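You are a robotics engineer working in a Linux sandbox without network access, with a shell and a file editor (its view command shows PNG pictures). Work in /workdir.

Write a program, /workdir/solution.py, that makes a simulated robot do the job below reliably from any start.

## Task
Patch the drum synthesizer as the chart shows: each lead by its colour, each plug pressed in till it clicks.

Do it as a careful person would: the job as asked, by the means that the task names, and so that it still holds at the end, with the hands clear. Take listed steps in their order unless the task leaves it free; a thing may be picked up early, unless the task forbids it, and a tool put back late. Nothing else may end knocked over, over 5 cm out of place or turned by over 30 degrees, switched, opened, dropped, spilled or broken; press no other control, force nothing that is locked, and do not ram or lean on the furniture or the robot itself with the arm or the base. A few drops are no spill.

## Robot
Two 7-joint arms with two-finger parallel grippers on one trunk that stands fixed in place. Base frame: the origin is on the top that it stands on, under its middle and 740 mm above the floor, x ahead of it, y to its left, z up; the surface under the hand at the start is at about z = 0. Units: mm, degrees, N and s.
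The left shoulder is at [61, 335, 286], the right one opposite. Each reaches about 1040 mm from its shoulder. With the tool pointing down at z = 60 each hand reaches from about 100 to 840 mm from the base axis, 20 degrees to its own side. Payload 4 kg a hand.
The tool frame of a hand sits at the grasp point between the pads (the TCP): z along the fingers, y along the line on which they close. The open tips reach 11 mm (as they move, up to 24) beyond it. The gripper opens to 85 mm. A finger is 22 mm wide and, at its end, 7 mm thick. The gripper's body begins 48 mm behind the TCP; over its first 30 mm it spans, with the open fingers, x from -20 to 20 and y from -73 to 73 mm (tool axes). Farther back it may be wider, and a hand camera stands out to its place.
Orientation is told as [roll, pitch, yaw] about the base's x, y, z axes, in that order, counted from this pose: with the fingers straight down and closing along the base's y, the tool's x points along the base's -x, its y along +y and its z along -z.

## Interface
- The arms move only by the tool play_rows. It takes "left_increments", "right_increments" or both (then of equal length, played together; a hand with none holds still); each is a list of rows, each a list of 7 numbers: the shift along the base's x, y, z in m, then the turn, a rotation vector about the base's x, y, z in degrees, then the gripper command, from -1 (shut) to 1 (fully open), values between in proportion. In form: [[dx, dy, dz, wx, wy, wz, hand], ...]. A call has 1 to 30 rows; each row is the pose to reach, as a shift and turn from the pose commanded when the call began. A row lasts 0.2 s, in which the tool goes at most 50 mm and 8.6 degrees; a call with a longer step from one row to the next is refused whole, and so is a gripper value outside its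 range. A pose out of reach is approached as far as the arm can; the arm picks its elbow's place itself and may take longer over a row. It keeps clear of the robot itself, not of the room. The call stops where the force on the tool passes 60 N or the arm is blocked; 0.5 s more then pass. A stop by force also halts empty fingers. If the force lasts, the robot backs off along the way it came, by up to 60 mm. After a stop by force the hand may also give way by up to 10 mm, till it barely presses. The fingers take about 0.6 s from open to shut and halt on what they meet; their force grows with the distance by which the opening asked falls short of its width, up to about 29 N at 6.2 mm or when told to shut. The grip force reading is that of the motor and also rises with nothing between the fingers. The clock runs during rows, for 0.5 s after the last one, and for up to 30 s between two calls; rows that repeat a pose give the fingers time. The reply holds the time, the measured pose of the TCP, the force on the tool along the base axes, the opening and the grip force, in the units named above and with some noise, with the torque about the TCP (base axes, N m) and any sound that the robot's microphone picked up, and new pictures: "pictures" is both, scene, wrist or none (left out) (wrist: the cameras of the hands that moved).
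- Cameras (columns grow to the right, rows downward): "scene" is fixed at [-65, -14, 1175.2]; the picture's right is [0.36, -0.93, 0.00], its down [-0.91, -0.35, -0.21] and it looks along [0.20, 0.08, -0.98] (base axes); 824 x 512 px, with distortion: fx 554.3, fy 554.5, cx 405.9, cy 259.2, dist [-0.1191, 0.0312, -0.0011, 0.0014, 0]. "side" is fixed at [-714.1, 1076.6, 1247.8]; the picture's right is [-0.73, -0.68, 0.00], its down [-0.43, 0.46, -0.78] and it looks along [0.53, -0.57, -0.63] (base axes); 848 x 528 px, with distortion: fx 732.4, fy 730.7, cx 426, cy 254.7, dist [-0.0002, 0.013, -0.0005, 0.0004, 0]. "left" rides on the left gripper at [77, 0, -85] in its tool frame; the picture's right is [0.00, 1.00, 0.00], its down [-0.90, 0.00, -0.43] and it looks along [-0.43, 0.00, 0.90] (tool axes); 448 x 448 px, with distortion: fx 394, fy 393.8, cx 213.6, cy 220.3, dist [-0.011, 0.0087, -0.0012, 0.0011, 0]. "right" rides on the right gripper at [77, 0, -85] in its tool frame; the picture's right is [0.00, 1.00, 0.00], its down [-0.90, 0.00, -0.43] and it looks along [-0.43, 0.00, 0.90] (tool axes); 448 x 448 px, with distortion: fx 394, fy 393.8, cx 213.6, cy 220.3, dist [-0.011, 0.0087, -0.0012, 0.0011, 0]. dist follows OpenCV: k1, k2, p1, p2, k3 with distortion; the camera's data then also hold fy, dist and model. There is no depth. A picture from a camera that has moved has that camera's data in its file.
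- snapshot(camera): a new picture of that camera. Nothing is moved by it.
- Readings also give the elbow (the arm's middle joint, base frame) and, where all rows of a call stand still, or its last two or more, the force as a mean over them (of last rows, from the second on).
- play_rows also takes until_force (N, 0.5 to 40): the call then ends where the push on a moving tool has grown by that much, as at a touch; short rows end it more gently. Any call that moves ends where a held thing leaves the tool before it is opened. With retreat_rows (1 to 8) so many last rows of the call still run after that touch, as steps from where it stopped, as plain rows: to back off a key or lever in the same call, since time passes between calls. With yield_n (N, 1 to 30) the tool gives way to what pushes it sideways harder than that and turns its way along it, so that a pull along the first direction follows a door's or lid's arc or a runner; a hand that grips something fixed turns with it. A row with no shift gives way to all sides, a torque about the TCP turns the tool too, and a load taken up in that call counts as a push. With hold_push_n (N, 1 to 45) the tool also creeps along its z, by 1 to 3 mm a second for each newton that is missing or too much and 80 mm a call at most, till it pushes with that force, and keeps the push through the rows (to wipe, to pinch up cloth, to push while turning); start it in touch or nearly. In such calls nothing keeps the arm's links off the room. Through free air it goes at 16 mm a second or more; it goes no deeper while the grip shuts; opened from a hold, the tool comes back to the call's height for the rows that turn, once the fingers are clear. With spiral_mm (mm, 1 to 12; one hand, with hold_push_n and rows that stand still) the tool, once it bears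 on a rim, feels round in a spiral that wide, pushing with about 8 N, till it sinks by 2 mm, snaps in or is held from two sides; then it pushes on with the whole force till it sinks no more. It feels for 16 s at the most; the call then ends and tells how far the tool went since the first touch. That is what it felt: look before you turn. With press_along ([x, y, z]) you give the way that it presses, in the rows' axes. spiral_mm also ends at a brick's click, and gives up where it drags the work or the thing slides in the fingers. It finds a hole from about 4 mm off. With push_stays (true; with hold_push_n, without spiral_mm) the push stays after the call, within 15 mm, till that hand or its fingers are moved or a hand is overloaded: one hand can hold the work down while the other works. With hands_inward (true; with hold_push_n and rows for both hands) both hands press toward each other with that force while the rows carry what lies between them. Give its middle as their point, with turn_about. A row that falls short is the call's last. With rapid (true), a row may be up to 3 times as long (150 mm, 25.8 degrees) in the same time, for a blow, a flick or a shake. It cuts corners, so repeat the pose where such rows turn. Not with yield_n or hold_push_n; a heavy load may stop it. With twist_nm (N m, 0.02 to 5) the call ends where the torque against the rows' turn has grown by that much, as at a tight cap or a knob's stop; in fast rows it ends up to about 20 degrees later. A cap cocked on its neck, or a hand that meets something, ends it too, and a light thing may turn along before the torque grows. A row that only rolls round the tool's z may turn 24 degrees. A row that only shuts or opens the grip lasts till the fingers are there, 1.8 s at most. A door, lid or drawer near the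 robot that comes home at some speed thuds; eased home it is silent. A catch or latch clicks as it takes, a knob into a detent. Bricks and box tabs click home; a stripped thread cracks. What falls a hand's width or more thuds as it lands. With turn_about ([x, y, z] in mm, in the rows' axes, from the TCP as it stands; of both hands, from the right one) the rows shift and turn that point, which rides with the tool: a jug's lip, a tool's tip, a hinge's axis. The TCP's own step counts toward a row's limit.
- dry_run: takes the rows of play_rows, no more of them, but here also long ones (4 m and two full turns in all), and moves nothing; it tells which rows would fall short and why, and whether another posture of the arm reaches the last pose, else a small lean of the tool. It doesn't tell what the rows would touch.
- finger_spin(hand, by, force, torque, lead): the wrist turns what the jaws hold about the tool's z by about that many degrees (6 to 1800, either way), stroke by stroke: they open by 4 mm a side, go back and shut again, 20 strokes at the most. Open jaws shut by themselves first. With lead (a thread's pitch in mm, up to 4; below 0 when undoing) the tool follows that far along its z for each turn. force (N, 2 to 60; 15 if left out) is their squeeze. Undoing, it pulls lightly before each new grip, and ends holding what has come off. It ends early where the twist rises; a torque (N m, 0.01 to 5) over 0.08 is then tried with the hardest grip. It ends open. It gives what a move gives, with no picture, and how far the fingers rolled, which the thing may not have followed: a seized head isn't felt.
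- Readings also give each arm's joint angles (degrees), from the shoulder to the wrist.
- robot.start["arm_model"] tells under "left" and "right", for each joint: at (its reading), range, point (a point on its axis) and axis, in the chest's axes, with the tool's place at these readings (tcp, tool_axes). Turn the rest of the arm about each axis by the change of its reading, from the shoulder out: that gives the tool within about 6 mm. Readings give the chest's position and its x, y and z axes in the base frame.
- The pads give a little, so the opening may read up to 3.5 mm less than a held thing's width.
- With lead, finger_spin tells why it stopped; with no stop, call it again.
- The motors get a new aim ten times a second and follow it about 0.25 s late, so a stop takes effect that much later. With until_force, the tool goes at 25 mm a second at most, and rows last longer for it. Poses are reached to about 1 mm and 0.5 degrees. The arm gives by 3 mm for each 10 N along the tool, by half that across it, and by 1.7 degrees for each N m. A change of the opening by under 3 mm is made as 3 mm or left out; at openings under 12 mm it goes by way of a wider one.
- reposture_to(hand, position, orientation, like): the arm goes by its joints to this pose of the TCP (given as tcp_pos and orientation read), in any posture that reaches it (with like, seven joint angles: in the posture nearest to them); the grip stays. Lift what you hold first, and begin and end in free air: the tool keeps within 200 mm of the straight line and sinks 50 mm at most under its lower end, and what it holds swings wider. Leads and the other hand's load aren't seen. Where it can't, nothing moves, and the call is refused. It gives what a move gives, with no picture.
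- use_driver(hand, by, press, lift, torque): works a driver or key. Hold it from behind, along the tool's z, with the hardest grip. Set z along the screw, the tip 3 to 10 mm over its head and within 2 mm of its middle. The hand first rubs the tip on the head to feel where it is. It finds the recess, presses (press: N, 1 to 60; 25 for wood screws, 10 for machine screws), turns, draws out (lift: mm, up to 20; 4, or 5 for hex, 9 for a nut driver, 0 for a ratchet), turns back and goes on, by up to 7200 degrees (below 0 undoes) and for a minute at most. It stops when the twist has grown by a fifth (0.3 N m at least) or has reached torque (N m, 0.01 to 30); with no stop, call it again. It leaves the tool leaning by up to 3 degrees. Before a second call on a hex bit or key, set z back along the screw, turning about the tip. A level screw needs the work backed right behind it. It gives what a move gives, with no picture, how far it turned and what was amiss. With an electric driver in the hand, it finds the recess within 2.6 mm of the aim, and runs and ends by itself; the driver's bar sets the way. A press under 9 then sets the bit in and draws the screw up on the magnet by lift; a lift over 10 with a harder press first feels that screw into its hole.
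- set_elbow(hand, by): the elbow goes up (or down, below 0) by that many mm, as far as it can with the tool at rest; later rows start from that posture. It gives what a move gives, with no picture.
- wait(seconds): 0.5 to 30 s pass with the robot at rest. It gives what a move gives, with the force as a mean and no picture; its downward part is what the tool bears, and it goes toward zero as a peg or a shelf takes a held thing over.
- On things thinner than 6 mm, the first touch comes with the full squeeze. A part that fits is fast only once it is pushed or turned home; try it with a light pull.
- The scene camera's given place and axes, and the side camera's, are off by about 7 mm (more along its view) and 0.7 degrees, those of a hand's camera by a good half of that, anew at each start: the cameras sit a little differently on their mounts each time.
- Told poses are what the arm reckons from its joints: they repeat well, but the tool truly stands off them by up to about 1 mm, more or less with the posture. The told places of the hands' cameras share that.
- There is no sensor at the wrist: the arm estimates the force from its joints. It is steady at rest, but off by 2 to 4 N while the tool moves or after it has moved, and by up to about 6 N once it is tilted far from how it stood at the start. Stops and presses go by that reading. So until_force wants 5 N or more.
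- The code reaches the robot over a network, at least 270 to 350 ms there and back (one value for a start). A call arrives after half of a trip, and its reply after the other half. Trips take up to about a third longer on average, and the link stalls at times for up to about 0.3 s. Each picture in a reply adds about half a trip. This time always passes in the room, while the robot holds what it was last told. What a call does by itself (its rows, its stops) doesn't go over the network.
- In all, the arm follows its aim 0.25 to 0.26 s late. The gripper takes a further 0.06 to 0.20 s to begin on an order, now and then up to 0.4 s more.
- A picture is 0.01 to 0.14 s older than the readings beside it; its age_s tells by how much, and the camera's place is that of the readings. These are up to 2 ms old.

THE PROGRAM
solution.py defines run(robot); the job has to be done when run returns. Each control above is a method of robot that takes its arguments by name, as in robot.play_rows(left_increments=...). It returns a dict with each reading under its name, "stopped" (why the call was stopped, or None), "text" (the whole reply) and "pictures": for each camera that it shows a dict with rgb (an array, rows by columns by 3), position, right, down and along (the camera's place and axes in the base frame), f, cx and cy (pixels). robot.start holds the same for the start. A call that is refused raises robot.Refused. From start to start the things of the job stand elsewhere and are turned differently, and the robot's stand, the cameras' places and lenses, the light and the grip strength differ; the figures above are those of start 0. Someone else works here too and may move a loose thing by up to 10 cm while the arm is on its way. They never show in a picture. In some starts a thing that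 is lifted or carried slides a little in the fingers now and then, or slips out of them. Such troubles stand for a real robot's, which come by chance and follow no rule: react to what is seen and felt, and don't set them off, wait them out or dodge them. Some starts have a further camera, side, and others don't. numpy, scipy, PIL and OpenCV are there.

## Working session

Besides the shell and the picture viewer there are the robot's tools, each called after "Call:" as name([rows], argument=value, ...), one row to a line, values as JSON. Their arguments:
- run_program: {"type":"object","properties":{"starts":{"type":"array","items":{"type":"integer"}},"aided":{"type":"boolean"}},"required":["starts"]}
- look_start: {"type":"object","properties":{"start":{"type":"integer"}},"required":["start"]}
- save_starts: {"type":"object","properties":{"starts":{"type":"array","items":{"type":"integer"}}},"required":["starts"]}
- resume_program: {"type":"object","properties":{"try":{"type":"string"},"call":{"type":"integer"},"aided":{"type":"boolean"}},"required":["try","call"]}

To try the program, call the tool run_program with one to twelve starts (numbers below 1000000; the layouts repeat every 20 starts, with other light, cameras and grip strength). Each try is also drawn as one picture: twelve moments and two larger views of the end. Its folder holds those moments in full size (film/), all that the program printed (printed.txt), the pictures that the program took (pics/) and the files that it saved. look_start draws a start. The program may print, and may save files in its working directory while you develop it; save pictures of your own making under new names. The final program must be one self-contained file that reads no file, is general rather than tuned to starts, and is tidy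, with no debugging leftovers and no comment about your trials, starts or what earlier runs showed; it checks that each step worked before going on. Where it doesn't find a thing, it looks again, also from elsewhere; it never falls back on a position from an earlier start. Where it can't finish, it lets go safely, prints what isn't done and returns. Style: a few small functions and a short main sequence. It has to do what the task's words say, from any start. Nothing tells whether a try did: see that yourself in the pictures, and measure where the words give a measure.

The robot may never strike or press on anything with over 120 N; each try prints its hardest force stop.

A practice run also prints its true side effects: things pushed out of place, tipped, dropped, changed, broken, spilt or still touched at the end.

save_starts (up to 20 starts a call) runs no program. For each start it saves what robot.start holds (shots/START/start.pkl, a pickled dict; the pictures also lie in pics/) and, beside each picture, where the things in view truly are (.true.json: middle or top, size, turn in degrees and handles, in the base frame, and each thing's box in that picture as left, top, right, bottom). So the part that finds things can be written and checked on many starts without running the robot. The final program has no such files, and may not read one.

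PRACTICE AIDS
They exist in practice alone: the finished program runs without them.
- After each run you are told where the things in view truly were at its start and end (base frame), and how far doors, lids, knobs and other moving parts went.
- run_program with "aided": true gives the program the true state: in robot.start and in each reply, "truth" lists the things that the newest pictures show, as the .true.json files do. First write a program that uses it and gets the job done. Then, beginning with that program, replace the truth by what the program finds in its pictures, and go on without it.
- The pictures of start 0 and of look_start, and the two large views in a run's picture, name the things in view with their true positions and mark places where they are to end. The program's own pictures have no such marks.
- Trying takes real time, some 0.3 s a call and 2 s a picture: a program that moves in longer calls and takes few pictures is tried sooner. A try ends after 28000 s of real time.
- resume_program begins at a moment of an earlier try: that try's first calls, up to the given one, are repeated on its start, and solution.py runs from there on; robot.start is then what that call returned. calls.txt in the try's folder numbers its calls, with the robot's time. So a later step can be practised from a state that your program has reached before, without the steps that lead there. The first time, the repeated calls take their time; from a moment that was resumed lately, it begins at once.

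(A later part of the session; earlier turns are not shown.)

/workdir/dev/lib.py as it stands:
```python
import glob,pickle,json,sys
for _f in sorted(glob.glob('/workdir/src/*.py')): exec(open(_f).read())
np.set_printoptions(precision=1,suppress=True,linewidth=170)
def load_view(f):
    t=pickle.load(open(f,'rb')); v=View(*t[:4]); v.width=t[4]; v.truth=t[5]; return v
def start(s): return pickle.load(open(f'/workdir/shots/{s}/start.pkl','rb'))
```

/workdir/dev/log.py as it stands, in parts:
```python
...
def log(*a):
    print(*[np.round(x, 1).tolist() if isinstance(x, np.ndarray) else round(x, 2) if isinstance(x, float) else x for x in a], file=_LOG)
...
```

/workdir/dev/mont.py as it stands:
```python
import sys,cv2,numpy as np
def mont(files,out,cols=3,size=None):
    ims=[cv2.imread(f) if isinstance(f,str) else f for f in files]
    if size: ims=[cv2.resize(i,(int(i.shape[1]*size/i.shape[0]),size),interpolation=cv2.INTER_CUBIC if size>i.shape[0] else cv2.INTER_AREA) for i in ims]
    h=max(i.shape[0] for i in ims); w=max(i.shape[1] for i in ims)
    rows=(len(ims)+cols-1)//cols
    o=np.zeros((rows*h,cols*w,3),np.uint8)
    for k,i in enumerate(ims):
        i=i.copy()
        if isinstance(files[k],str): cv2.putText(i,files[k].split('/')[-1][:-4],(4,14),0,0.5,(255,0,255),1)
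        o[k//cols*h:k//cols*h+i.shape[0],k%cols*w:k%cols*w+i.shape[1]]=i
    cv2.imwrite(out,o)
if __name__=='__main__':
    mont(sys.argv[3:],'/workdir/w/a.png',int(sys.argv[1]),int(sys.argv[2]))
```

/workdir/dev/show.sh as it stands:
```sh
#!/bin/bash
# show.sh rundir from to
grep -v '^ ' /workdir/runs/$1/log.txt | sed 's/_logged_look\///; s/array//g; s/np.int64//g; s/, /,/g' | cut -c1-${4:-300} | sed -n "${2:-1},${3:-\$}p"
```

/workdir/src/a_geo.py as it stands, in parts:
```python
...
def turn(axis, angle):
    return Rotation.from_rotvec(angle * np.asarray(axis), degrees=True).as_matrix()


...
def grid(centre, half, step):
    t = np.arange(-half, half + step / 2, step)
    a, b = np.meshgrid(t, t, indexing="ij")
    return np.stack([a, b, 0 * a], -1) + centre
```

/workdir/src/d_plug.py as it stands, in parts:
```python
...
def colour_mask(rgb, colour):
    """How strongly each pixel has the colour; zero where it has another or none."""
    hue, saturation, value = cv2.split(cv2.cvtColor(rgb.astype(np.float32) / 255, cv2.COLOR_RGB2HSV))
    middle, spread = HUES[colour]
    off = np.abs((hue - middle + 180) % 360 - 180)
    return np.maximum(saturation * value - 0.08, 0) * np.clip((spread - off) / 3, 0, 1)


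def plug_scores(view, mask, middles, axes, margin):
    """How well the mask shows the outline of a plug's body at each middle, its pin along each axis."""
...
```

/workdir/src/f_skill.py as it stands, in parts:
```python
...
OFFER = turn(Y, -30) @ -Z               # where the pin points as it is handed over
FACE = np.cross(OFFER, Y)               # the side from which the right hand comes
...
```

View /workdir/w/a.png

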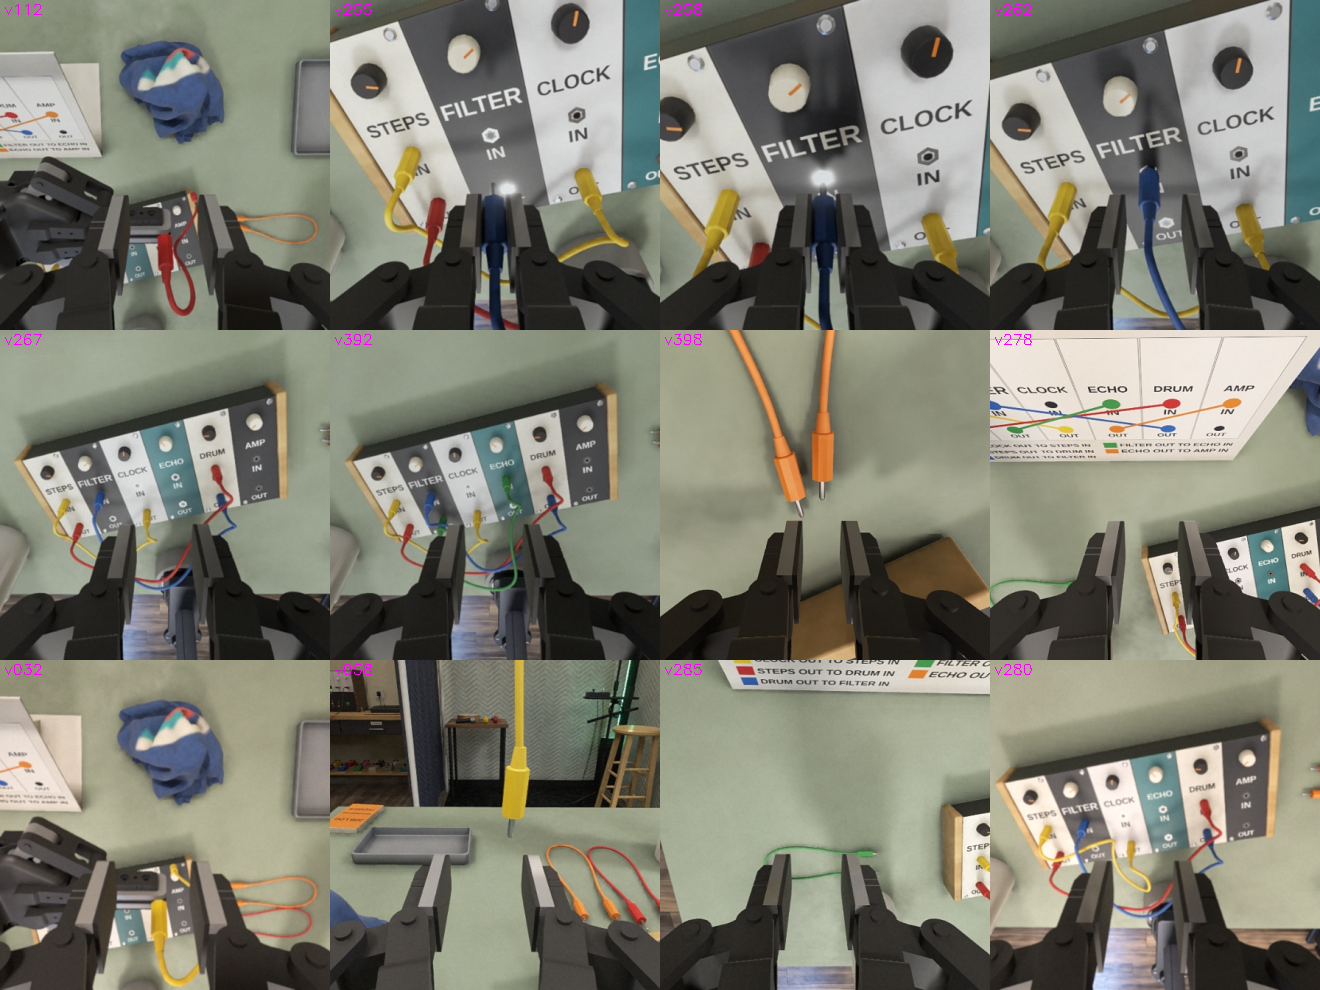

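```bash
cd /workdir && dev/show.sh 010_start1 | grep -E '^2(79|80|8[1-4]) ' | cut -c1-150; for r in 010_start1 010_start0; do dev/show.sh $r | grep -B2 '^SEAT' | grep -v '^--' | awk '{printf "%s %s %s | ", $2,$5,$6} /^SEAT/{print ""}' | cut -c1-150; done; cd runs/010_start1; python3 ../../dev/mont.py 3 300 v281.png scene281.png film/11*.png
```

```text
279 t626 next_step/pick_up/travel l p[508.0,254.2,200.8] F[-2,0,4] w23.7 q[-10,29,-30,94,16,62,-125]
280 t628 next_step/pick_up/move l p[508.5,254.4,68.6] F[-1,0,2] w16.4 q[-6,40,-24,102,23,42,-131]
281 t629 pick_up/look l p[508.9,254.5,68.8] F[-1,0,1] w16.4 q[-6,40,-24,102,23,42,-131]
282 t-1 patch_lead/side
283 t-1 patch_lead/side
284 t632 find_lead/look_from/park l p[509.7,253.9,169.3] F[-1,0,0] w16.4 q[-10,31,-29,96,18,57,-127]
t138 p[178.8,58.5,97.2] F[1,-1,1] | t143 p[179.6,58.5,78.0] F[1,-2,2] | yellow [0.3,0.5,0.0] [-0.2,-0.1,-14.4] | 
t185 p[198.8,174.7,96.9] F[2,-2,-1] | t191 p[199.5,175.3,77.9] F[1,-1,2] | yellow [1.0,0.4,0.0] [0.1,-0.2,-14.5] | 
t317 p[252.8,-34.7,96.3] F[2,-1,-1] | t322 p[253.5,-33.5,77.4] F[1,-2,1] | red [-0.5,0.6,0.0] [0.2,0.2,-15.0] | 
t364 p[152.5,163.9,97.2] F[1,-1,-1] | t368 p[153.4,163.5,79.0] F[0,-2,0] | red [0.3,1.3,0.0] [0.5,-0.4,-13.4] | 
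t500 p[206.7,-46.2,96.7] F[0,-2,0] | t505 p[206.7,-46.0,77.9] F[1,-1,0] | blue [0.0,0.6,0.0] [-0.3,0.3,-14.5] | 
t547 p[212.2,122.4,96.8] F[2,-1,-1] | t566 p[212.7,122.1,81.5] F[4,1,7] | blue [0.7,0.8,0.0] [0.5,-0.1,-11.0] | 
t820 p[239.6,18.3,96.4] F[1,-1,0] | t824 p[239.7,19.0,79.2] F[0,-2,1] | green [-0.3,0.5,0.0] [0.1,0.2,-13.2] | 
t867 p[166.2,110.9,97.0] F[1,-1,0] | t872 p[166.6,111.0,78.1] F[0,-2,0] | green [0.7,1.0,0.0] [0.2,-0.3,-14.4] | 
t161 p[181.5,64.4,97.0] F[0,3,0] | t166 p[182.1,64.4,79.1] F[-1,0,0] | yellow [0.3,-0.2,0.0] [0.7,-0.3,-13.3] | 
t206 p[207.2,179.5,96.4] F[-3,2,0] | t210 p[206.9,179.6,79.2] F[-1,1,0] | yellow [0.2,0.1,0.0] [-0.5,-0.4,-13.2] | 
t318 p[248.5,-32.8,96.4] F[-1,2,-1] | t322 p[249.6,-32.1,77.8] F[0,2,1] | red [0.4,-0.7,0.0] [0.3,0.1,-14.6] | 
t363 p[159.0,169.8,96.8] F[3,3,0] | t368 p[159.9,170.2,76.0] F[-1,3,0] | red [-0.3,-1.3,0.0] [0.4,0.7,-16.4] | 
t494 p[202.8,-41.3,96.9] F[0,4,1] | t500 p[202.8,-41.6,78.6] F[-1,3,3] | blue [0.8,-0.3,0.0] [0.4,-0.1,-13.8] | 
t541 p[217.2,127.0,97.1] F[-1,3,2] | t545 p[217.7,127.1,76.1] F[0,4,0] | blue [0.6,-0.3,0.0] [-0.7,0.0,-16.3] | 
```

View /workdir/w/a.png

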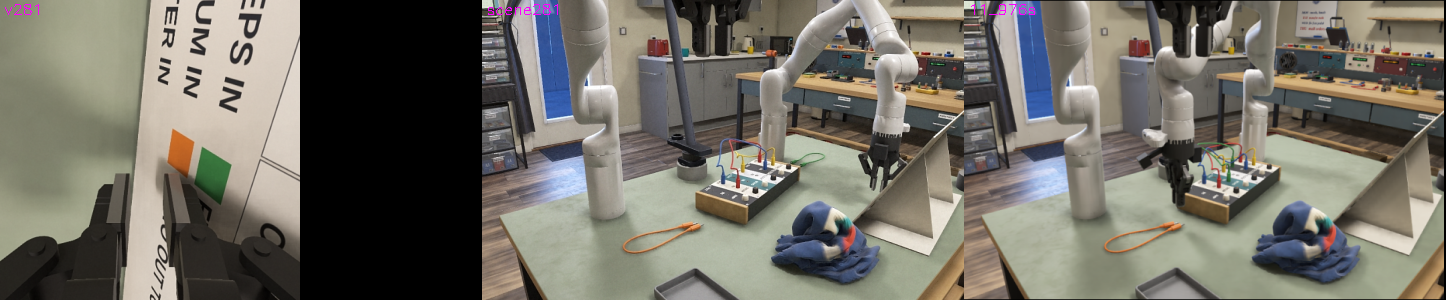

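```bash
cd /workdir && cat > dev/t9.py <<'E'
exec(open('/workdir/dev/lib.py').read())
import re
def best(v,col,near,normal,axis,margin=2.):
    mask=colour_mask(v.rgb,col); plane=np.array([axis,np.cross(normal,axis),normal])
    M=near+grid(0,12,1).reshape(-1,3)@plane; o=[]
    for a in range(-30,31,3):
        d=turn(normal,a)@axis; s=plug_scores(v,mask,M,np.tile(d,(len(M),1)),margin); o.append((s.max(),a,*M[s.argmax()]))
    return max(o)
for r in sys.argv[1:]:
  for l in open(f'runs/{r}/log.txt'):
    m=re.match(r'(\d+) t\d+ (hand_over|catch_other_end)/_logged_look',l)
    if not m: continue
    v=load_view(f'runs/{r}/v{int(m[1]):03d}.pkl')
    T=[t for t in v.truth if 'plug' in t['name'] and t['centre'][2]>100]
    if not T: print(r,m[1],'no truth'); continue
    if m[2]=='hand_over':
        t=max(T,key=lambda t:t['centre'][2]); c=np.array(t['centre'])-2*OFFER; b=best(v,t['name'].split()[0],c,FACE,OFFER)
    else:
        t=min(T,key=lambda t:t['centre'][2]); c=np.array(t['centre'])+2*Z; b=best(v,t['name'].split()[0],c,Y,-Z)
    print(m[1],m[2][:4],t['name'][:3],'%.2f'%b[0],b[1],np.array(b[2:])-c,t.get('tilt'),end=' | ')
  print()
E
python3 dev/t9.py 010_start0 010_start1
```

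```text
32 hand yel 0.75 0 [-0.5 -1.   0.9] 30 | 41 hand yel 0.94 0 [ 0. -1.  0.] 30 | 52 catc yel 1.00 -3 [1. 0. 0.] 3 | 54 catc yel 1.00 0 [-3.  0. -1.] 3 | 56 catc yel 1.00 0 [1. 0. 0.] 2 | 58 catc yel 1.00 0 [0. 0. 0.] 3 | 65 catc yel 1.00 -3 [0. 0. 0.] 3 | 67 catc yel 1.00 0 [0. 0. 0.] 3 | 69 catc yel 1.00 0 [0. 0. 0.] 3 | 71 catc yel 1.00 0 [0. 0. 0.] 3 | 93 hand yel 1.00 6 [-0.5  0.   0.9] 31 | 134 hand red 0.90 3 [ 0.5 -1.  -0.9] 30 | 145 catc red 1.00 0 [0. 0. 0.] 3 | 147 catc red 1.00 0 [ 0.  0. -1.] 3 | 149 catc red 1.00 0 [ 1.  0. -1.] 3 | 151 catc red 1.00 3 [ 0.  0. -2.] 3 | 173 hand red 0.99 0 [ 0.5 -1.  -0.9] 30 | 217 hand blu 0.99 3 [ 0. -1.  0.] 30 | 228 catc blu 1.00 0 [0. 0. 0.] 3 | 230 catc blu 1.00 0 [0. 0. 0.] 3 | 232 catc blu 1.00 0 [-1.  0.  0.] 3 | 234 catc blu 1.00 0 [0. 0. 0.] 3 | 256 hand blu 0.99 3 [ 0.5 -1.  -0.9] 30 | 
32 hand yel 0.95 3 [ 1.  -1.  -1.7] 30 | 43 catc yel 1.00 -3 [0. 0. 1.] 3 | 45 catc yel 1.00 0 [-1.  0.  1.] 3 | 47 catc yel 1.00 -3 [0. 0. 1.] 3 | 49 catc yel 1.00 0 [0. 0. 0.] 3 | 71 hand yel 1.00 3 [0. 0. 0.] 30 | 112 hand red 0.80 0 [ 0.5 -1.  -0.9] 30 | 121 hand red 1.00 3 [ 1.   0.  -1.7] 30 | 132 catc red 1.00 0 [0. 0. 1.] 3 | 134 catc red 1.00 0 [0. 0. 1.] 3 | 136 catc red 1.00 0 [0. 0. 1.] 3 | 138 catc red 1.00 0 [0. 0. 1.] 3 | 160 hand red 1.00 0 [ 0.5 -1.  -0.9] 30 | 204 hand blu 0.96 0 [ 0. -1.  0.] 30 | 215 catc blu 1.00 0 [0. 0. 1.] 3 | 217 catc blu 1.00 0 [0. 0. 1.] 3 | 219 catc blu 1.00 0 [0. 0. 1.] 3 | 221 catc blu 1.00 0 [0. 0. 1.] 3 | 243 hand blu 1.00 0 [ 0.5  0.  -0.9] 30 | 329 hand gre 0.97 3 [ 0.5  0.  -0.9] 30 | 340 catc gre 1.00 0 [0. 0. 2.] 3 | 342 catc gre 1.00 0 [0. 0. 2.] 3 | 344 catc gre 1.00 3 [-1.  0.  2.] 3 | 346 catc gre 1.00 0 [0. 0. 1.] 3 | 368 hand gre 0.99 0 [ 0.5  0.  -0.9] 30 | 
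```

```bash
cd /workdir && ls src dev runs && cat src/a_geo.py src/b_arm.py
```

```text
dev:
base.py
build.sh
cam.py
e1.py
e2.py
e3.py
e4.py
e5.py
k1.py
kin.py
lib.py
log.py
mont.py
show.sh
t1.py
t2.py
t3.py
t4.py
t5.py
t6.py
t7.py
t8.py
t9.py
vis.py

runs:
002_start5
003_start0
004_start1
005_start1
006_start0
006_start110
006_start131
006_start159
006_start22
006_start44
006_start5
006_start66
007_start1
008_start1
009_start1
010_start0
010_start1

src:
a_geo.py
b_arm.py
c_synth.py
d_plug.py
e_chart.py
f_skill.py
g_main.py
"""Patch the drum synthesizer as its chart shows.

The plugs lie flat but go in upright, so each is turned between the hands: the left hand
picks it up by its pin, the right hand takes it by its body and presses it in.
Lengths are in mm and angles in degrees, in the base frame unless said otherwise.
"""
import cv2
import numpy as np
from scipy import ndimage
from scipy.optimize import least_squares
from scipy.spatial.transform import Rotation

X, Y, Z = np.eye(3)
TOOL_DOWN = np.diag([-1.0, 1.0, -1.0])
FINGERTIP = 24.0                                # beyond the TCP, with the fingers nearly shut
PIN, BODY, PLUG_RADIUS = 14.0, 26.0, 6.0
PITCH, ROW_GAP, PANEL_Z = 54.0, 48.0, 50.0
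MODULES = ("STEPS", "FILTER", "CLOCK", "ECHO", "DRUM", "AMP")
JACKS = np.array([[ROW_GAP * (0.5 - row), PITCH * (2.5 - module), 0]       # IN, OUT, IN, OUT, ...
                  for module in range(6) for row in (0, 1)])


class Trouble(Exception):
    """A step did not work; the message says which."""


# ---------------------------------------------------------------- geometry

def unit(v):
    return np.asarray(v, float) / np.linalg.norm(v)


def turn(axis, angle):
    return Rotation.from_rotvec(angle * np.asarray(axis), degrees=True).as_matrix()


def rotvec(R):
    return Rotation.from_matrix(R).as_rotvec(degrees=True)


def heading(angle):
    return turn(Z, angle) @ X


def tool_axes(z, x):
    z = unit(z)
    x = unit(x - z * np.dot(x, z))
    return np.column_stack([x, np.cross(z, x), z])


def downward(side, lean=0):
    """Tool axes with the fingers down and the camera toward side; lean tips the fingers that way."""
    R = tool_axes(-Z, side)
    return R @ turn(Y, lean)


def grid(centre, half, step):
    t = np.arange(-half, half + step / 2, step)
    a, b = np.meshgrid(t, t, indexing="ij")
    return np.stack([a, b, 0 * a], -1) + centre


# ---------------------------------------------------------------- arms and their cameras

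class View:
    """A picture of a hand's camera, with the pose of the tool and the camera's mount on it."""

    def __init__(self, picture, tcp, R, mount):
        self.picture, self.rgb, self.tcp, self.R = picture, picture["rgb"], tcp, R
        axes = turn(Y, -25.46) @ np.column_stack([Y, -X, Z])
        self.origin = tcp + R @ ([77, 0, -85] + axes @ mount[:3])
        self.axes = R @ axes @ turn(mount[3:], 1)
        self.lens = np.array([[picture["f"], 0, picture["cx"]], [0, picture["fy"], picture["cy"]], [0, 0, 1]])
        self.dist = np.asarray(picture["dist"], float)

    def project(self, points):
        k1, k2, p1, p2, k3 = self.dist
        c = (points - self.origin) @ self.axes
        x, y = (np.clip(c[..., i] / np.maximum(c[..., 2], 1e-3), -1, 1) for i in (0, 1))
        r = x * x + y * y
        bent = np.stack([x * k + 2 * p1 * x * y + p2 * (r + 2 * x * x),
                         y * k + 2 * p2 * x * y + p1 * (r + 2 * y * y)], -1)
        return bent * np.diag(self.lens)[:2] + self.lens[:2, 2]

    def on_plane(self, pixels, point, normal=Z):
        flat = cv2.undistortPoints(np.reshape(pixels, (-1, 1, 2)).astype(float), self.lens, self.dist)[:, 0]
        rays = np.c_[flat, np.ones(len(flat))] @ self.axes.T
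        return self.origin + rays * ((point - self.origin) @ normal / (rays @ normal))[:, None]

    def sample(self, points, image=None):
        """The picture (or an image made of it) at a 2D array of points; zero outside it."""
        pixels = self.project(points).astype(np.float32)
        return cv2.remap(self.rgb if image is None else image, pixels, None, cv2.INTER_LINEAR)


class Chain:
    """Kinematics of one arm."""

    def __init__(self, start, hand):
        model, chest = start["arm_model"][hand], np.array(start["chest position"])
        self.at, self.axis = np.array(model["at"]), np.array([unit(a) for a in model["axis"]])
        self.point, self.tcp = model["point"] + chest, model["tcp"] + chest
        self.R = Rotation.from_matrix(np.transpose(model["tool_axes"])).as_matrix()
        self.low, self.high = np.transpose(model["range"])
        self.side = np.sign(self.point[0][1])

    def forward(self, q):
        R, shift, points, axes = np.eye(3), np.zeros(3), [], []
        turns = Rotation.from_rotvec(self.axis * (q - self.at)[:, None], degrees=True).as_matrix()
        for axis, point, T in zip(self.axis, self.point, turns):
            points.append(R @ point + shift)
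            axes.append(R @ axis)
            shift, R = shift + R @ (point - T @ point), R @ T
        return R @ self.tcp + shift, R @ self.R, np.array(points), np.array(axes)

    def posture(self, p, R):
        """Joint angles for a pose, with the elbow up and out; None if it is out of reach."""
        wrist = p - 310 * R[:, 2] - self.point[1]
        q = np.array([-self.side * np.degrees(np.arctan2(wrist[1], wrist[0])) - 15, 40, -30, 100, 20, 60, 0])
        for i in range(50):
            tcp, now, points, axes = self.forward(q)
            error = np.r_[(p - tcp) / 300, np.radians(rotvec(R @ now.T))]
            J = np.vstack([np.cross(axes, tcp - points).T / 300, axes.T])
            wish = np.zeros(7)
            if i < 40:
                wish[:3] = np.cross(axes[:3], points[3] - points[:3]) @ [0.35, 0.35 * self.side, 1] / 1000
            step = wish + J.T @ np.linalg.solve(J @ J.T + 1e-3 * np.eye(6), error - J @ wish)
            q = q + np.degrees(step * min(1, 0.4 / np.abs(step).max()))
            q[::2] = (q[::2] + 180) % 360 - 180
            q[1::2] = np.clip(q[1::2], self.low[1::2] + 3, self.high[1::2] - 3)
        return q if np.linalg.norm(error) < 3e-3 and np.abs(q).max() < 168 else None


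class Arm:
    """One arm. Both arms share the dict of the newest readings."""

    def __init__(self, robot, hand, readings):
        self.robot, self.hand, self.readings = robot, hand, readings
        self.chain = Chain(robot.start, hand)
        self.opening = self.width
        self.mount = np.zeros(6)

    @property
    def p(self):
        return np.array(self.readings[self.hand + "_tcp_pos"])

    @property
    def R(self):
        angles = self.readings[self.hand + "_orientation"]
        return Rotation.from_euler("xyz", angles, degrees=True).as_matrix() @ TOOL_DOWN

    @property
    def width(self):
        return self.readings[self.hand + "_grip_width"]

    def rows(self, shift, rotation, fractions):
        grip = float(np.clip(self.opening / 42.5 - 1, -1, 1))
        return {self.hand + "_increments": [[*map(float, f * np.r_[shift / 1000, rotation]), grip] for f in fractions]}

    def play(self, shift=np.zeros(3), fractions=(1, 1), **options):
        self.readings.update(self.robot.play_rows(**self.rows(shift, np.zeros(3), fractions), **options))
        return self.readings

    def grip(self, opening):
        self.opening = opening
        self.play(fractions=(1, 1, 1, 1))

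    def look(self):
        return View(self.play(pictures="wrist")["pictures"][self.hand], self.p, self.R, self.mount)

    def move(self, p, R=None, pace=35):
        move_together({self: (p, self.R if R is None else R)}, pace)

    def travel(self, p, R):
        """Go to a pose by the joints, ending in a posture that leaves room to work."""
        q = self.chain.posture(np.asarray(p, float), R)
        if q is None:
            raise Trouble(f"the {self.hand} arm cannot reach {np.round(p)}")
        angles = Rotation.from_matrix(R @ TOOL_DOWN).as_euler("xyz", degrees=True)
        self.readings.update(self.robot.reposture_to(hand=self.hand, position=[*map(float, p)],
                                                     orientation=angles.tolist(), like=q.tolist()))


def move_together(goals, pace=35):
    """Move arms on straight lines to their (position, axes), at about pace mm a row."""
    steps = {arm: (p - arm.p, rotvec(R @ arm.R.T)) for arm, (p, R) in goals.items()}
    count = max(max(np.linalg.norm(shift) / pace, np.linalg.norm(rotation) / 5.5) for shift, rotation in steps.values())
    count = int(np.clip(np.ceil(count), 1, 29))
    u = np.r_[np.arange(1, count + 1) / count, 1]
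    rows = {}
    for arm, step in steps.items():
        rows.update(arm.rows(*step, u - 0.35 * np.sin(2 * np.pi * u) / (2 * np.pi)))
    arm.readings.update(arm.robot.play_rows(**rows))
    for arm, (p, R) in goals.items():
        if np.linalg.norm(arm.p - p) > 6 or np.linalg.norm(rotvec(R @ arm.R.T)) > 4:
            raise Trouble(f"the {arm.hand} arm fell short: {arm.readings['stopped']}")


def calibrate(arm, views):
    """Find how the camera sits on the hand, from the outline of the open fingers."""
    image = np.max([view.rgb.mean(2) for view in views], 0).astype(np.float32)
    y, points, tangents = arm.width / 2, [], []
    for side in (-1, 1):
        for a, b, n in (((6, y, 11), (-6, y, 11), 10), ((-11, y, 4), (-11, y, -14), 10),
                        ((10, y + 4.5, 9.1), (10, y + 1.5, 9.1), 4)):
            line = np.linspace(a, b, n) * [1, side, 1]
            points += list(line)
            tangents += [side * unit(line[1] - line[0])] * n
    points, mount = np.array(points), np.zeros(6)

    def seen(mount, points):
        return View(views[0].picture, np.zeros(3), np.eye(3), mount).project(points)

    for reach in (30, 10, 5):
        along = seen(mount, points + tangents) - seen(mount, points)
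        outward = along[:, ::-1] * [-1, 1] / np.linalg.norm(along, axis=1, keepdims=True)
        scan = seen(mount, points)[:, None] + np.arange(-reach, reach, 0.25)[:, None] * outward[:, None]
        profile = cv2.remap(image, scan.astype(np.float32), None, cv2.INTER_LINEAR, borderMode=cv2.BORDER_REPLICATE)
        edges = scan[np.arange(len(scan)), ndimage.gaussian_filter1d(profile, 4, order=1).argmax(1)]
        mount = least_squares(lambda m: np.r_[((seen(m, points) - edges) * outward).sum(1), m / [8, 8, 16, .8, .8, .8]],
                              mount, loss="soft_l1", f_scale=0.5).x
    arm.mount = mount
```

```bash
cd /workdir && cat src/c_synth.py src/d_plug.py src/e_chart.py
```

```text
# ---------------------------------------------------------------- seeing the synthesizer

class Panel:
    """Where the jacks are: the middle of their grid and its turn."""

    def __init__(self, centre, yaw):
        self.centre, self.yaw, self.R = np.array([centre[0], centre[1], PANEL_Z]), yaw, turn(Z, yaw)
        self.jacks = self.centre + JACKS @ self.R.T

    def gap(self, points):
        """The distance of points from the synthesizer's case."""
        local = (points - self.centre) @ self.R
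        return np.linalg.norm(local - np.clip(local, [-54, -173, -PANEL_Z], [98, 173, -2]), axis=-1)


def find_stripes(view, near):
    """A rough Panel, from the light, dark and teal stripes of the modules."""
    points = grid([near[0], near[1], PANEL_Z], 360, 4.0)
    image = view.sample(points, cv2.GaussianBlur(view.rgb, (0, 0), 1.5)).astype(np.float32)
    log, seen = np.log(image + 12), image.sum(2) > 0
    features = np.dstack([log.mean(2), 3 * (log[..., 1] - log[..., 0])])
    features = (features - np.median(features[seen], 0)) * seen[..., None]
    stripes = np.array([[.4, -.2], [-.7, -.2], [.4, -.2], [-.5, 1.5], [.4, -.2], [-.7, -.2]], np.float32)
    found = []
    for yaw in range(-50, 51, 2):
        u, v, _ = np.moveaxis(grid(0, 200, 4.0) @ turn(Z, yaw), -1, 0)
        module = np.floor(3 - v / PITCH).astype(int)
        pattern = stripes[module % 6] * ((module >= 0) & (module < 6) & (u > -48) & (u < 100))[..., None]
        score = cv2.matchTemplate(features, pattern, cv2.TM_CCORR) / (pattern ** 2).sum()
        found.append((score.max(), yaw, *points[50:-50, 50:-50].reshape(-1, 3)[score.argmax()]))
    _, yaw, *centre = max(found)
    return Panel(centre, yaw)


def find_holes(view, centre, half):
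    """Places and strengths of dark discs with a brighter ring all round, at the panel's height."""
    points = grid(centre, half, 0.5)
    seen = cv2.erode(view.sample(points, np.ones(view.rgb.shape[:2], np.uint8)), np.ones((21, 21)))
    log = cv2.GaussianBlur(np.log(view.sample(points, view.rgb.mean(2).astype(np.float32)) + 15), (0, 0), 0.8)
    outer, inner = (np.array([ndimage.shift(log, r * heading(a)[:2], order=1) for a in range(0, 360, 45)])
                    for r in (5.4, 2.2))
    strength = seen * (outer.min(0) - np.maximum(log, inner.mean(0)))
    smooth = cv2.GaussianBlur(outer.mean(0) - inner.mean(0), (0, 0), 1.0)
    holes = []
    for i, j in np.argwhere((strength > 0.06) & (strength == cv2.dilate(strength, np.ones((11, 11))))):
        patch = (slice(i - 2, i + 3), slice(j - 2, j + 3))
        weight = np.maximum(smooth[patch] - 0.7 * smooth[patch].max(), 1e-6)
        holes.append([*np.average(points[patch].reshape(-1, 3), 0, weight.ravel()), strength[i, j]])
    return np.reshape(holes, (-1, 4))


def fit_panel(view, rough, shift=30, swing=5):
    """The Panel near a rough one that most holes agree with, and the jacks seen as holes."""
    holes, best = find_holes(view, rough.centre, 180), (0, [], [])
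    for yaw in rough.yaw + np.arange(-swing, swing + 0.1, 0.7):
        offsets = holes[None, :, :3] - Panel(rough.centre, yaw).jacks[:, None]
        jack, hole = np.nonzero(np.linalg.norm(offsets, axis=2) < shift)
        offsets = offsets[jack, hole]
        votes = np.maximum(0, 1 - ((offsets[:, None] - offsets) ** 2).sum(2) / 9) * (0.3 + np.minimum(holes[hole, 3], 0.5))
        for vote in votes:
            if vote.sum() > best[0]:
                best = (vote.sum(), jack[vote > 0], hole[vote > 0])
    _, jack, hole = best
    if len(jack) < 2:
        return rough, []
    fit = least_squares(lambda v: (Panel(v, v[2]).jacks[jack] - holes[hole, :3]).ravel(),
                        [*rough.centre[:2], rough.yaw], loss="soft_l1", f_scale=0.5).x
    return Panel(fit, fit[2]), list(jack)


# ---------------------------------------------------------------- seeing plugs

HUES = {"yellow": (55, 13), "red": (0, 15), "blue": (220, 20), "green": (130, 35), "orange": (29, 14)}


def colour_mask(rgb, colour):
    """How strongly each pixel has the colour; zero where it has another or none."""
    hue, saturation, value = cv2.split(cv2.cvtColor(rgb.astype(np.float32) / 255, cv2.COLOR_RGB2HSV))
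    middle, spread = HUES[colour]
    off = np.abs((hue - middle + 180) % 360 - 180)
    return np.maximum(saturation * value - 0.08, 0) * np.clip((spread - off) / 3, 0, 1)


def plug_scores(view, mask, middles, axes, margin):
    """How well the mask shows the outline of a plug's body at each middle, its pin along each axis."""
    ray = middles - view.origin
    across = np.cross(axes, ray)
    across /= np.linalg.norm(across, axis=1, keepdims=True)
    rim = np.cross(axes, across) * np.where((ray * axes).sum(1, keepdims=True) > 0, 1, -1)
    r, h = PLUG_RADIUS, BODY / 2
    probes = np.array([[[(u, r + m, 0) for u in (-10, -5, 0, 5, 10)],
                        [(u, -r - m, 0) for u in (-10, -5, 0, 5, 10)],
                        [(h + m, v, r - 0.5) for v in (-2, -1, 0, 1, 2)],
                        [(-h - u, 0 if m < 0 else v, -r / 2) for u, v in ((3, 6), (5, -6), (7, 6), (9, -6), (11, 7))]]
                       for m in (-margin, margin)])
    probes = np.vstack([probes.reshape(-1, 3), [(u, 0, 0) for u in (-8, 0, 8)]])
    points = middles[:, None] + probes @ np.stack([axes, across, rim], 1)
    seen = np.vstack([view.sample(part, mask) for part in np.array_split(points, len(points) // 20000 + 1)])
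    full = np.maximum(0.75 * seen[:, -3:].mean(1, keepdims=True), 0.08)
    inside, outside = np.moveaxis(np.minimum(seen[:, :-3] / full, 1).reshape(-1, 2, 4, 5).mean(3), 1, 0)
    contrast = inside - outside
    return (contrast.mean(1) + contrast.min(1)) / 2


def find_plugs(view, colour, near, reach, normal=Z, axis=X, swing=180):
    """(middle of the body, direction of the pin) of plugs in the plane through near, clearest first."""
    mask = colour_mask(view.rgb, colour)
    plane = np.array([axis, np.cross(normal, axis), normal])

    def scored(middles, directions, margin):
        middles, directions = np.repeat(middles, len(directions), 0), np.tile(directions, (len(middles), 1))
        return middles, directions, plug_scores(view, mask, middles, directions, margin)

    def fan(direction, swing, step):
        return np.array([turn(normal, a) @ direction for a in np.arange(-swing, swing + 1, step)])

    spots = near + grid(0, reach, 2.0) @ plane
    spots = spots[cv2.blur(view.sample(spots, mask), (3, 3)) > 0.06]
    if not len(spots):
        return []
    middles, directions, scores = scored(spots, fan(axis, swing, 10), 2.0)
    plugs = []
    for _ in range(6):
        k = scores.argmax()
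        if scores[k] < 0.5:
            break
        m, d, s = scored(middles[k] + grid(0, 4, 0.4).reshape(-1, 3) @ plane, fan(directions[k], 12, 1.5), 0.9)
        weights = np.maximum(s - s.max() + 0.06, 0)
        middle, direction = weights @ m / weights.sum(), unit(weights @ d)
        if plug_scores(view, mask, middle[None], direction[None], 2.0)[0] > 0.75:
            plugs.append((middle, direction))
        scores[np.linalg.norm(middles - middles[k], axis=1) < 14] = 0
    return plugs


# ---------------------------------------------------------------- reading the chart

def disc(size):
    return cv2.getStructuringElement(cv2.MORPH_ELLIPSE, (size, size))


def find_dots(view):
    """Pixels of the small dark or coloured discs that lie on a lighter ground."""
    darkest = cv2.GaussianBlur(view.rgb.min(2), (0, 0), 0.7)
    ink = 1 - darkest / (cv2.morphologyEx(darkest, cv2.MORPH_CLOSE, disc(25)) + 1.0)
    solid = cv2.morphologyEx(ink.astype(np.float32), cv2.MORPH_OPEN, disc(7))
    _, _, stats, middles = cv2.connectedComponentsWithStats((solid > 0.3).astype(np.uint8))
    return middles[(stats[:, 4] < 350) & (stats[:, 2:4].max(1) < 24)]


def read_chart(view):
    """{colour: its two jacks}, from the chart's two rows of six dots; None if they aren't all clear."""
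    dots = find_dots(view)
    flat = view.on_plane(dots, 130 * Z)[:, :2] if len(dots) else dots
    rows = []
    for left, right in np.ndindex(len(dots), len(dots)):
        span = flat[left] - flat[right]
        if 200 < span[1] < 450 and abs(span[0]) < span[1]:
            misses = np.linalg.norm(flat - np.linspace(flat[left], flat[right], 6)[:, None], axis=2)
            if misses.min(1).max() < 6:
                rows.append(misses.argmin(1))
    masks = {colour: cv2.blur(colour_mask(view.rgb, colour), (5, 5)) for colour in HUES}
    for upper, lower in np.ndindex(len(rows), len(rows)):
        if all(flat[rows[upper], 0] > flat[rows[lower], 0] + 15):
            x, y = np.rint(dots[np.c_[rows[upper], rows[lower]].ravel()]).astype(int).T
            patch = {colour: np.flatnonzero(mask[y, x] > 0.1).tolist() for colour, mask in masks.items()}
            if all(sorted(jack % 2 for jack in jacks) == [0, 1] for jacks in patch.values()):
                return patch
    return None
```

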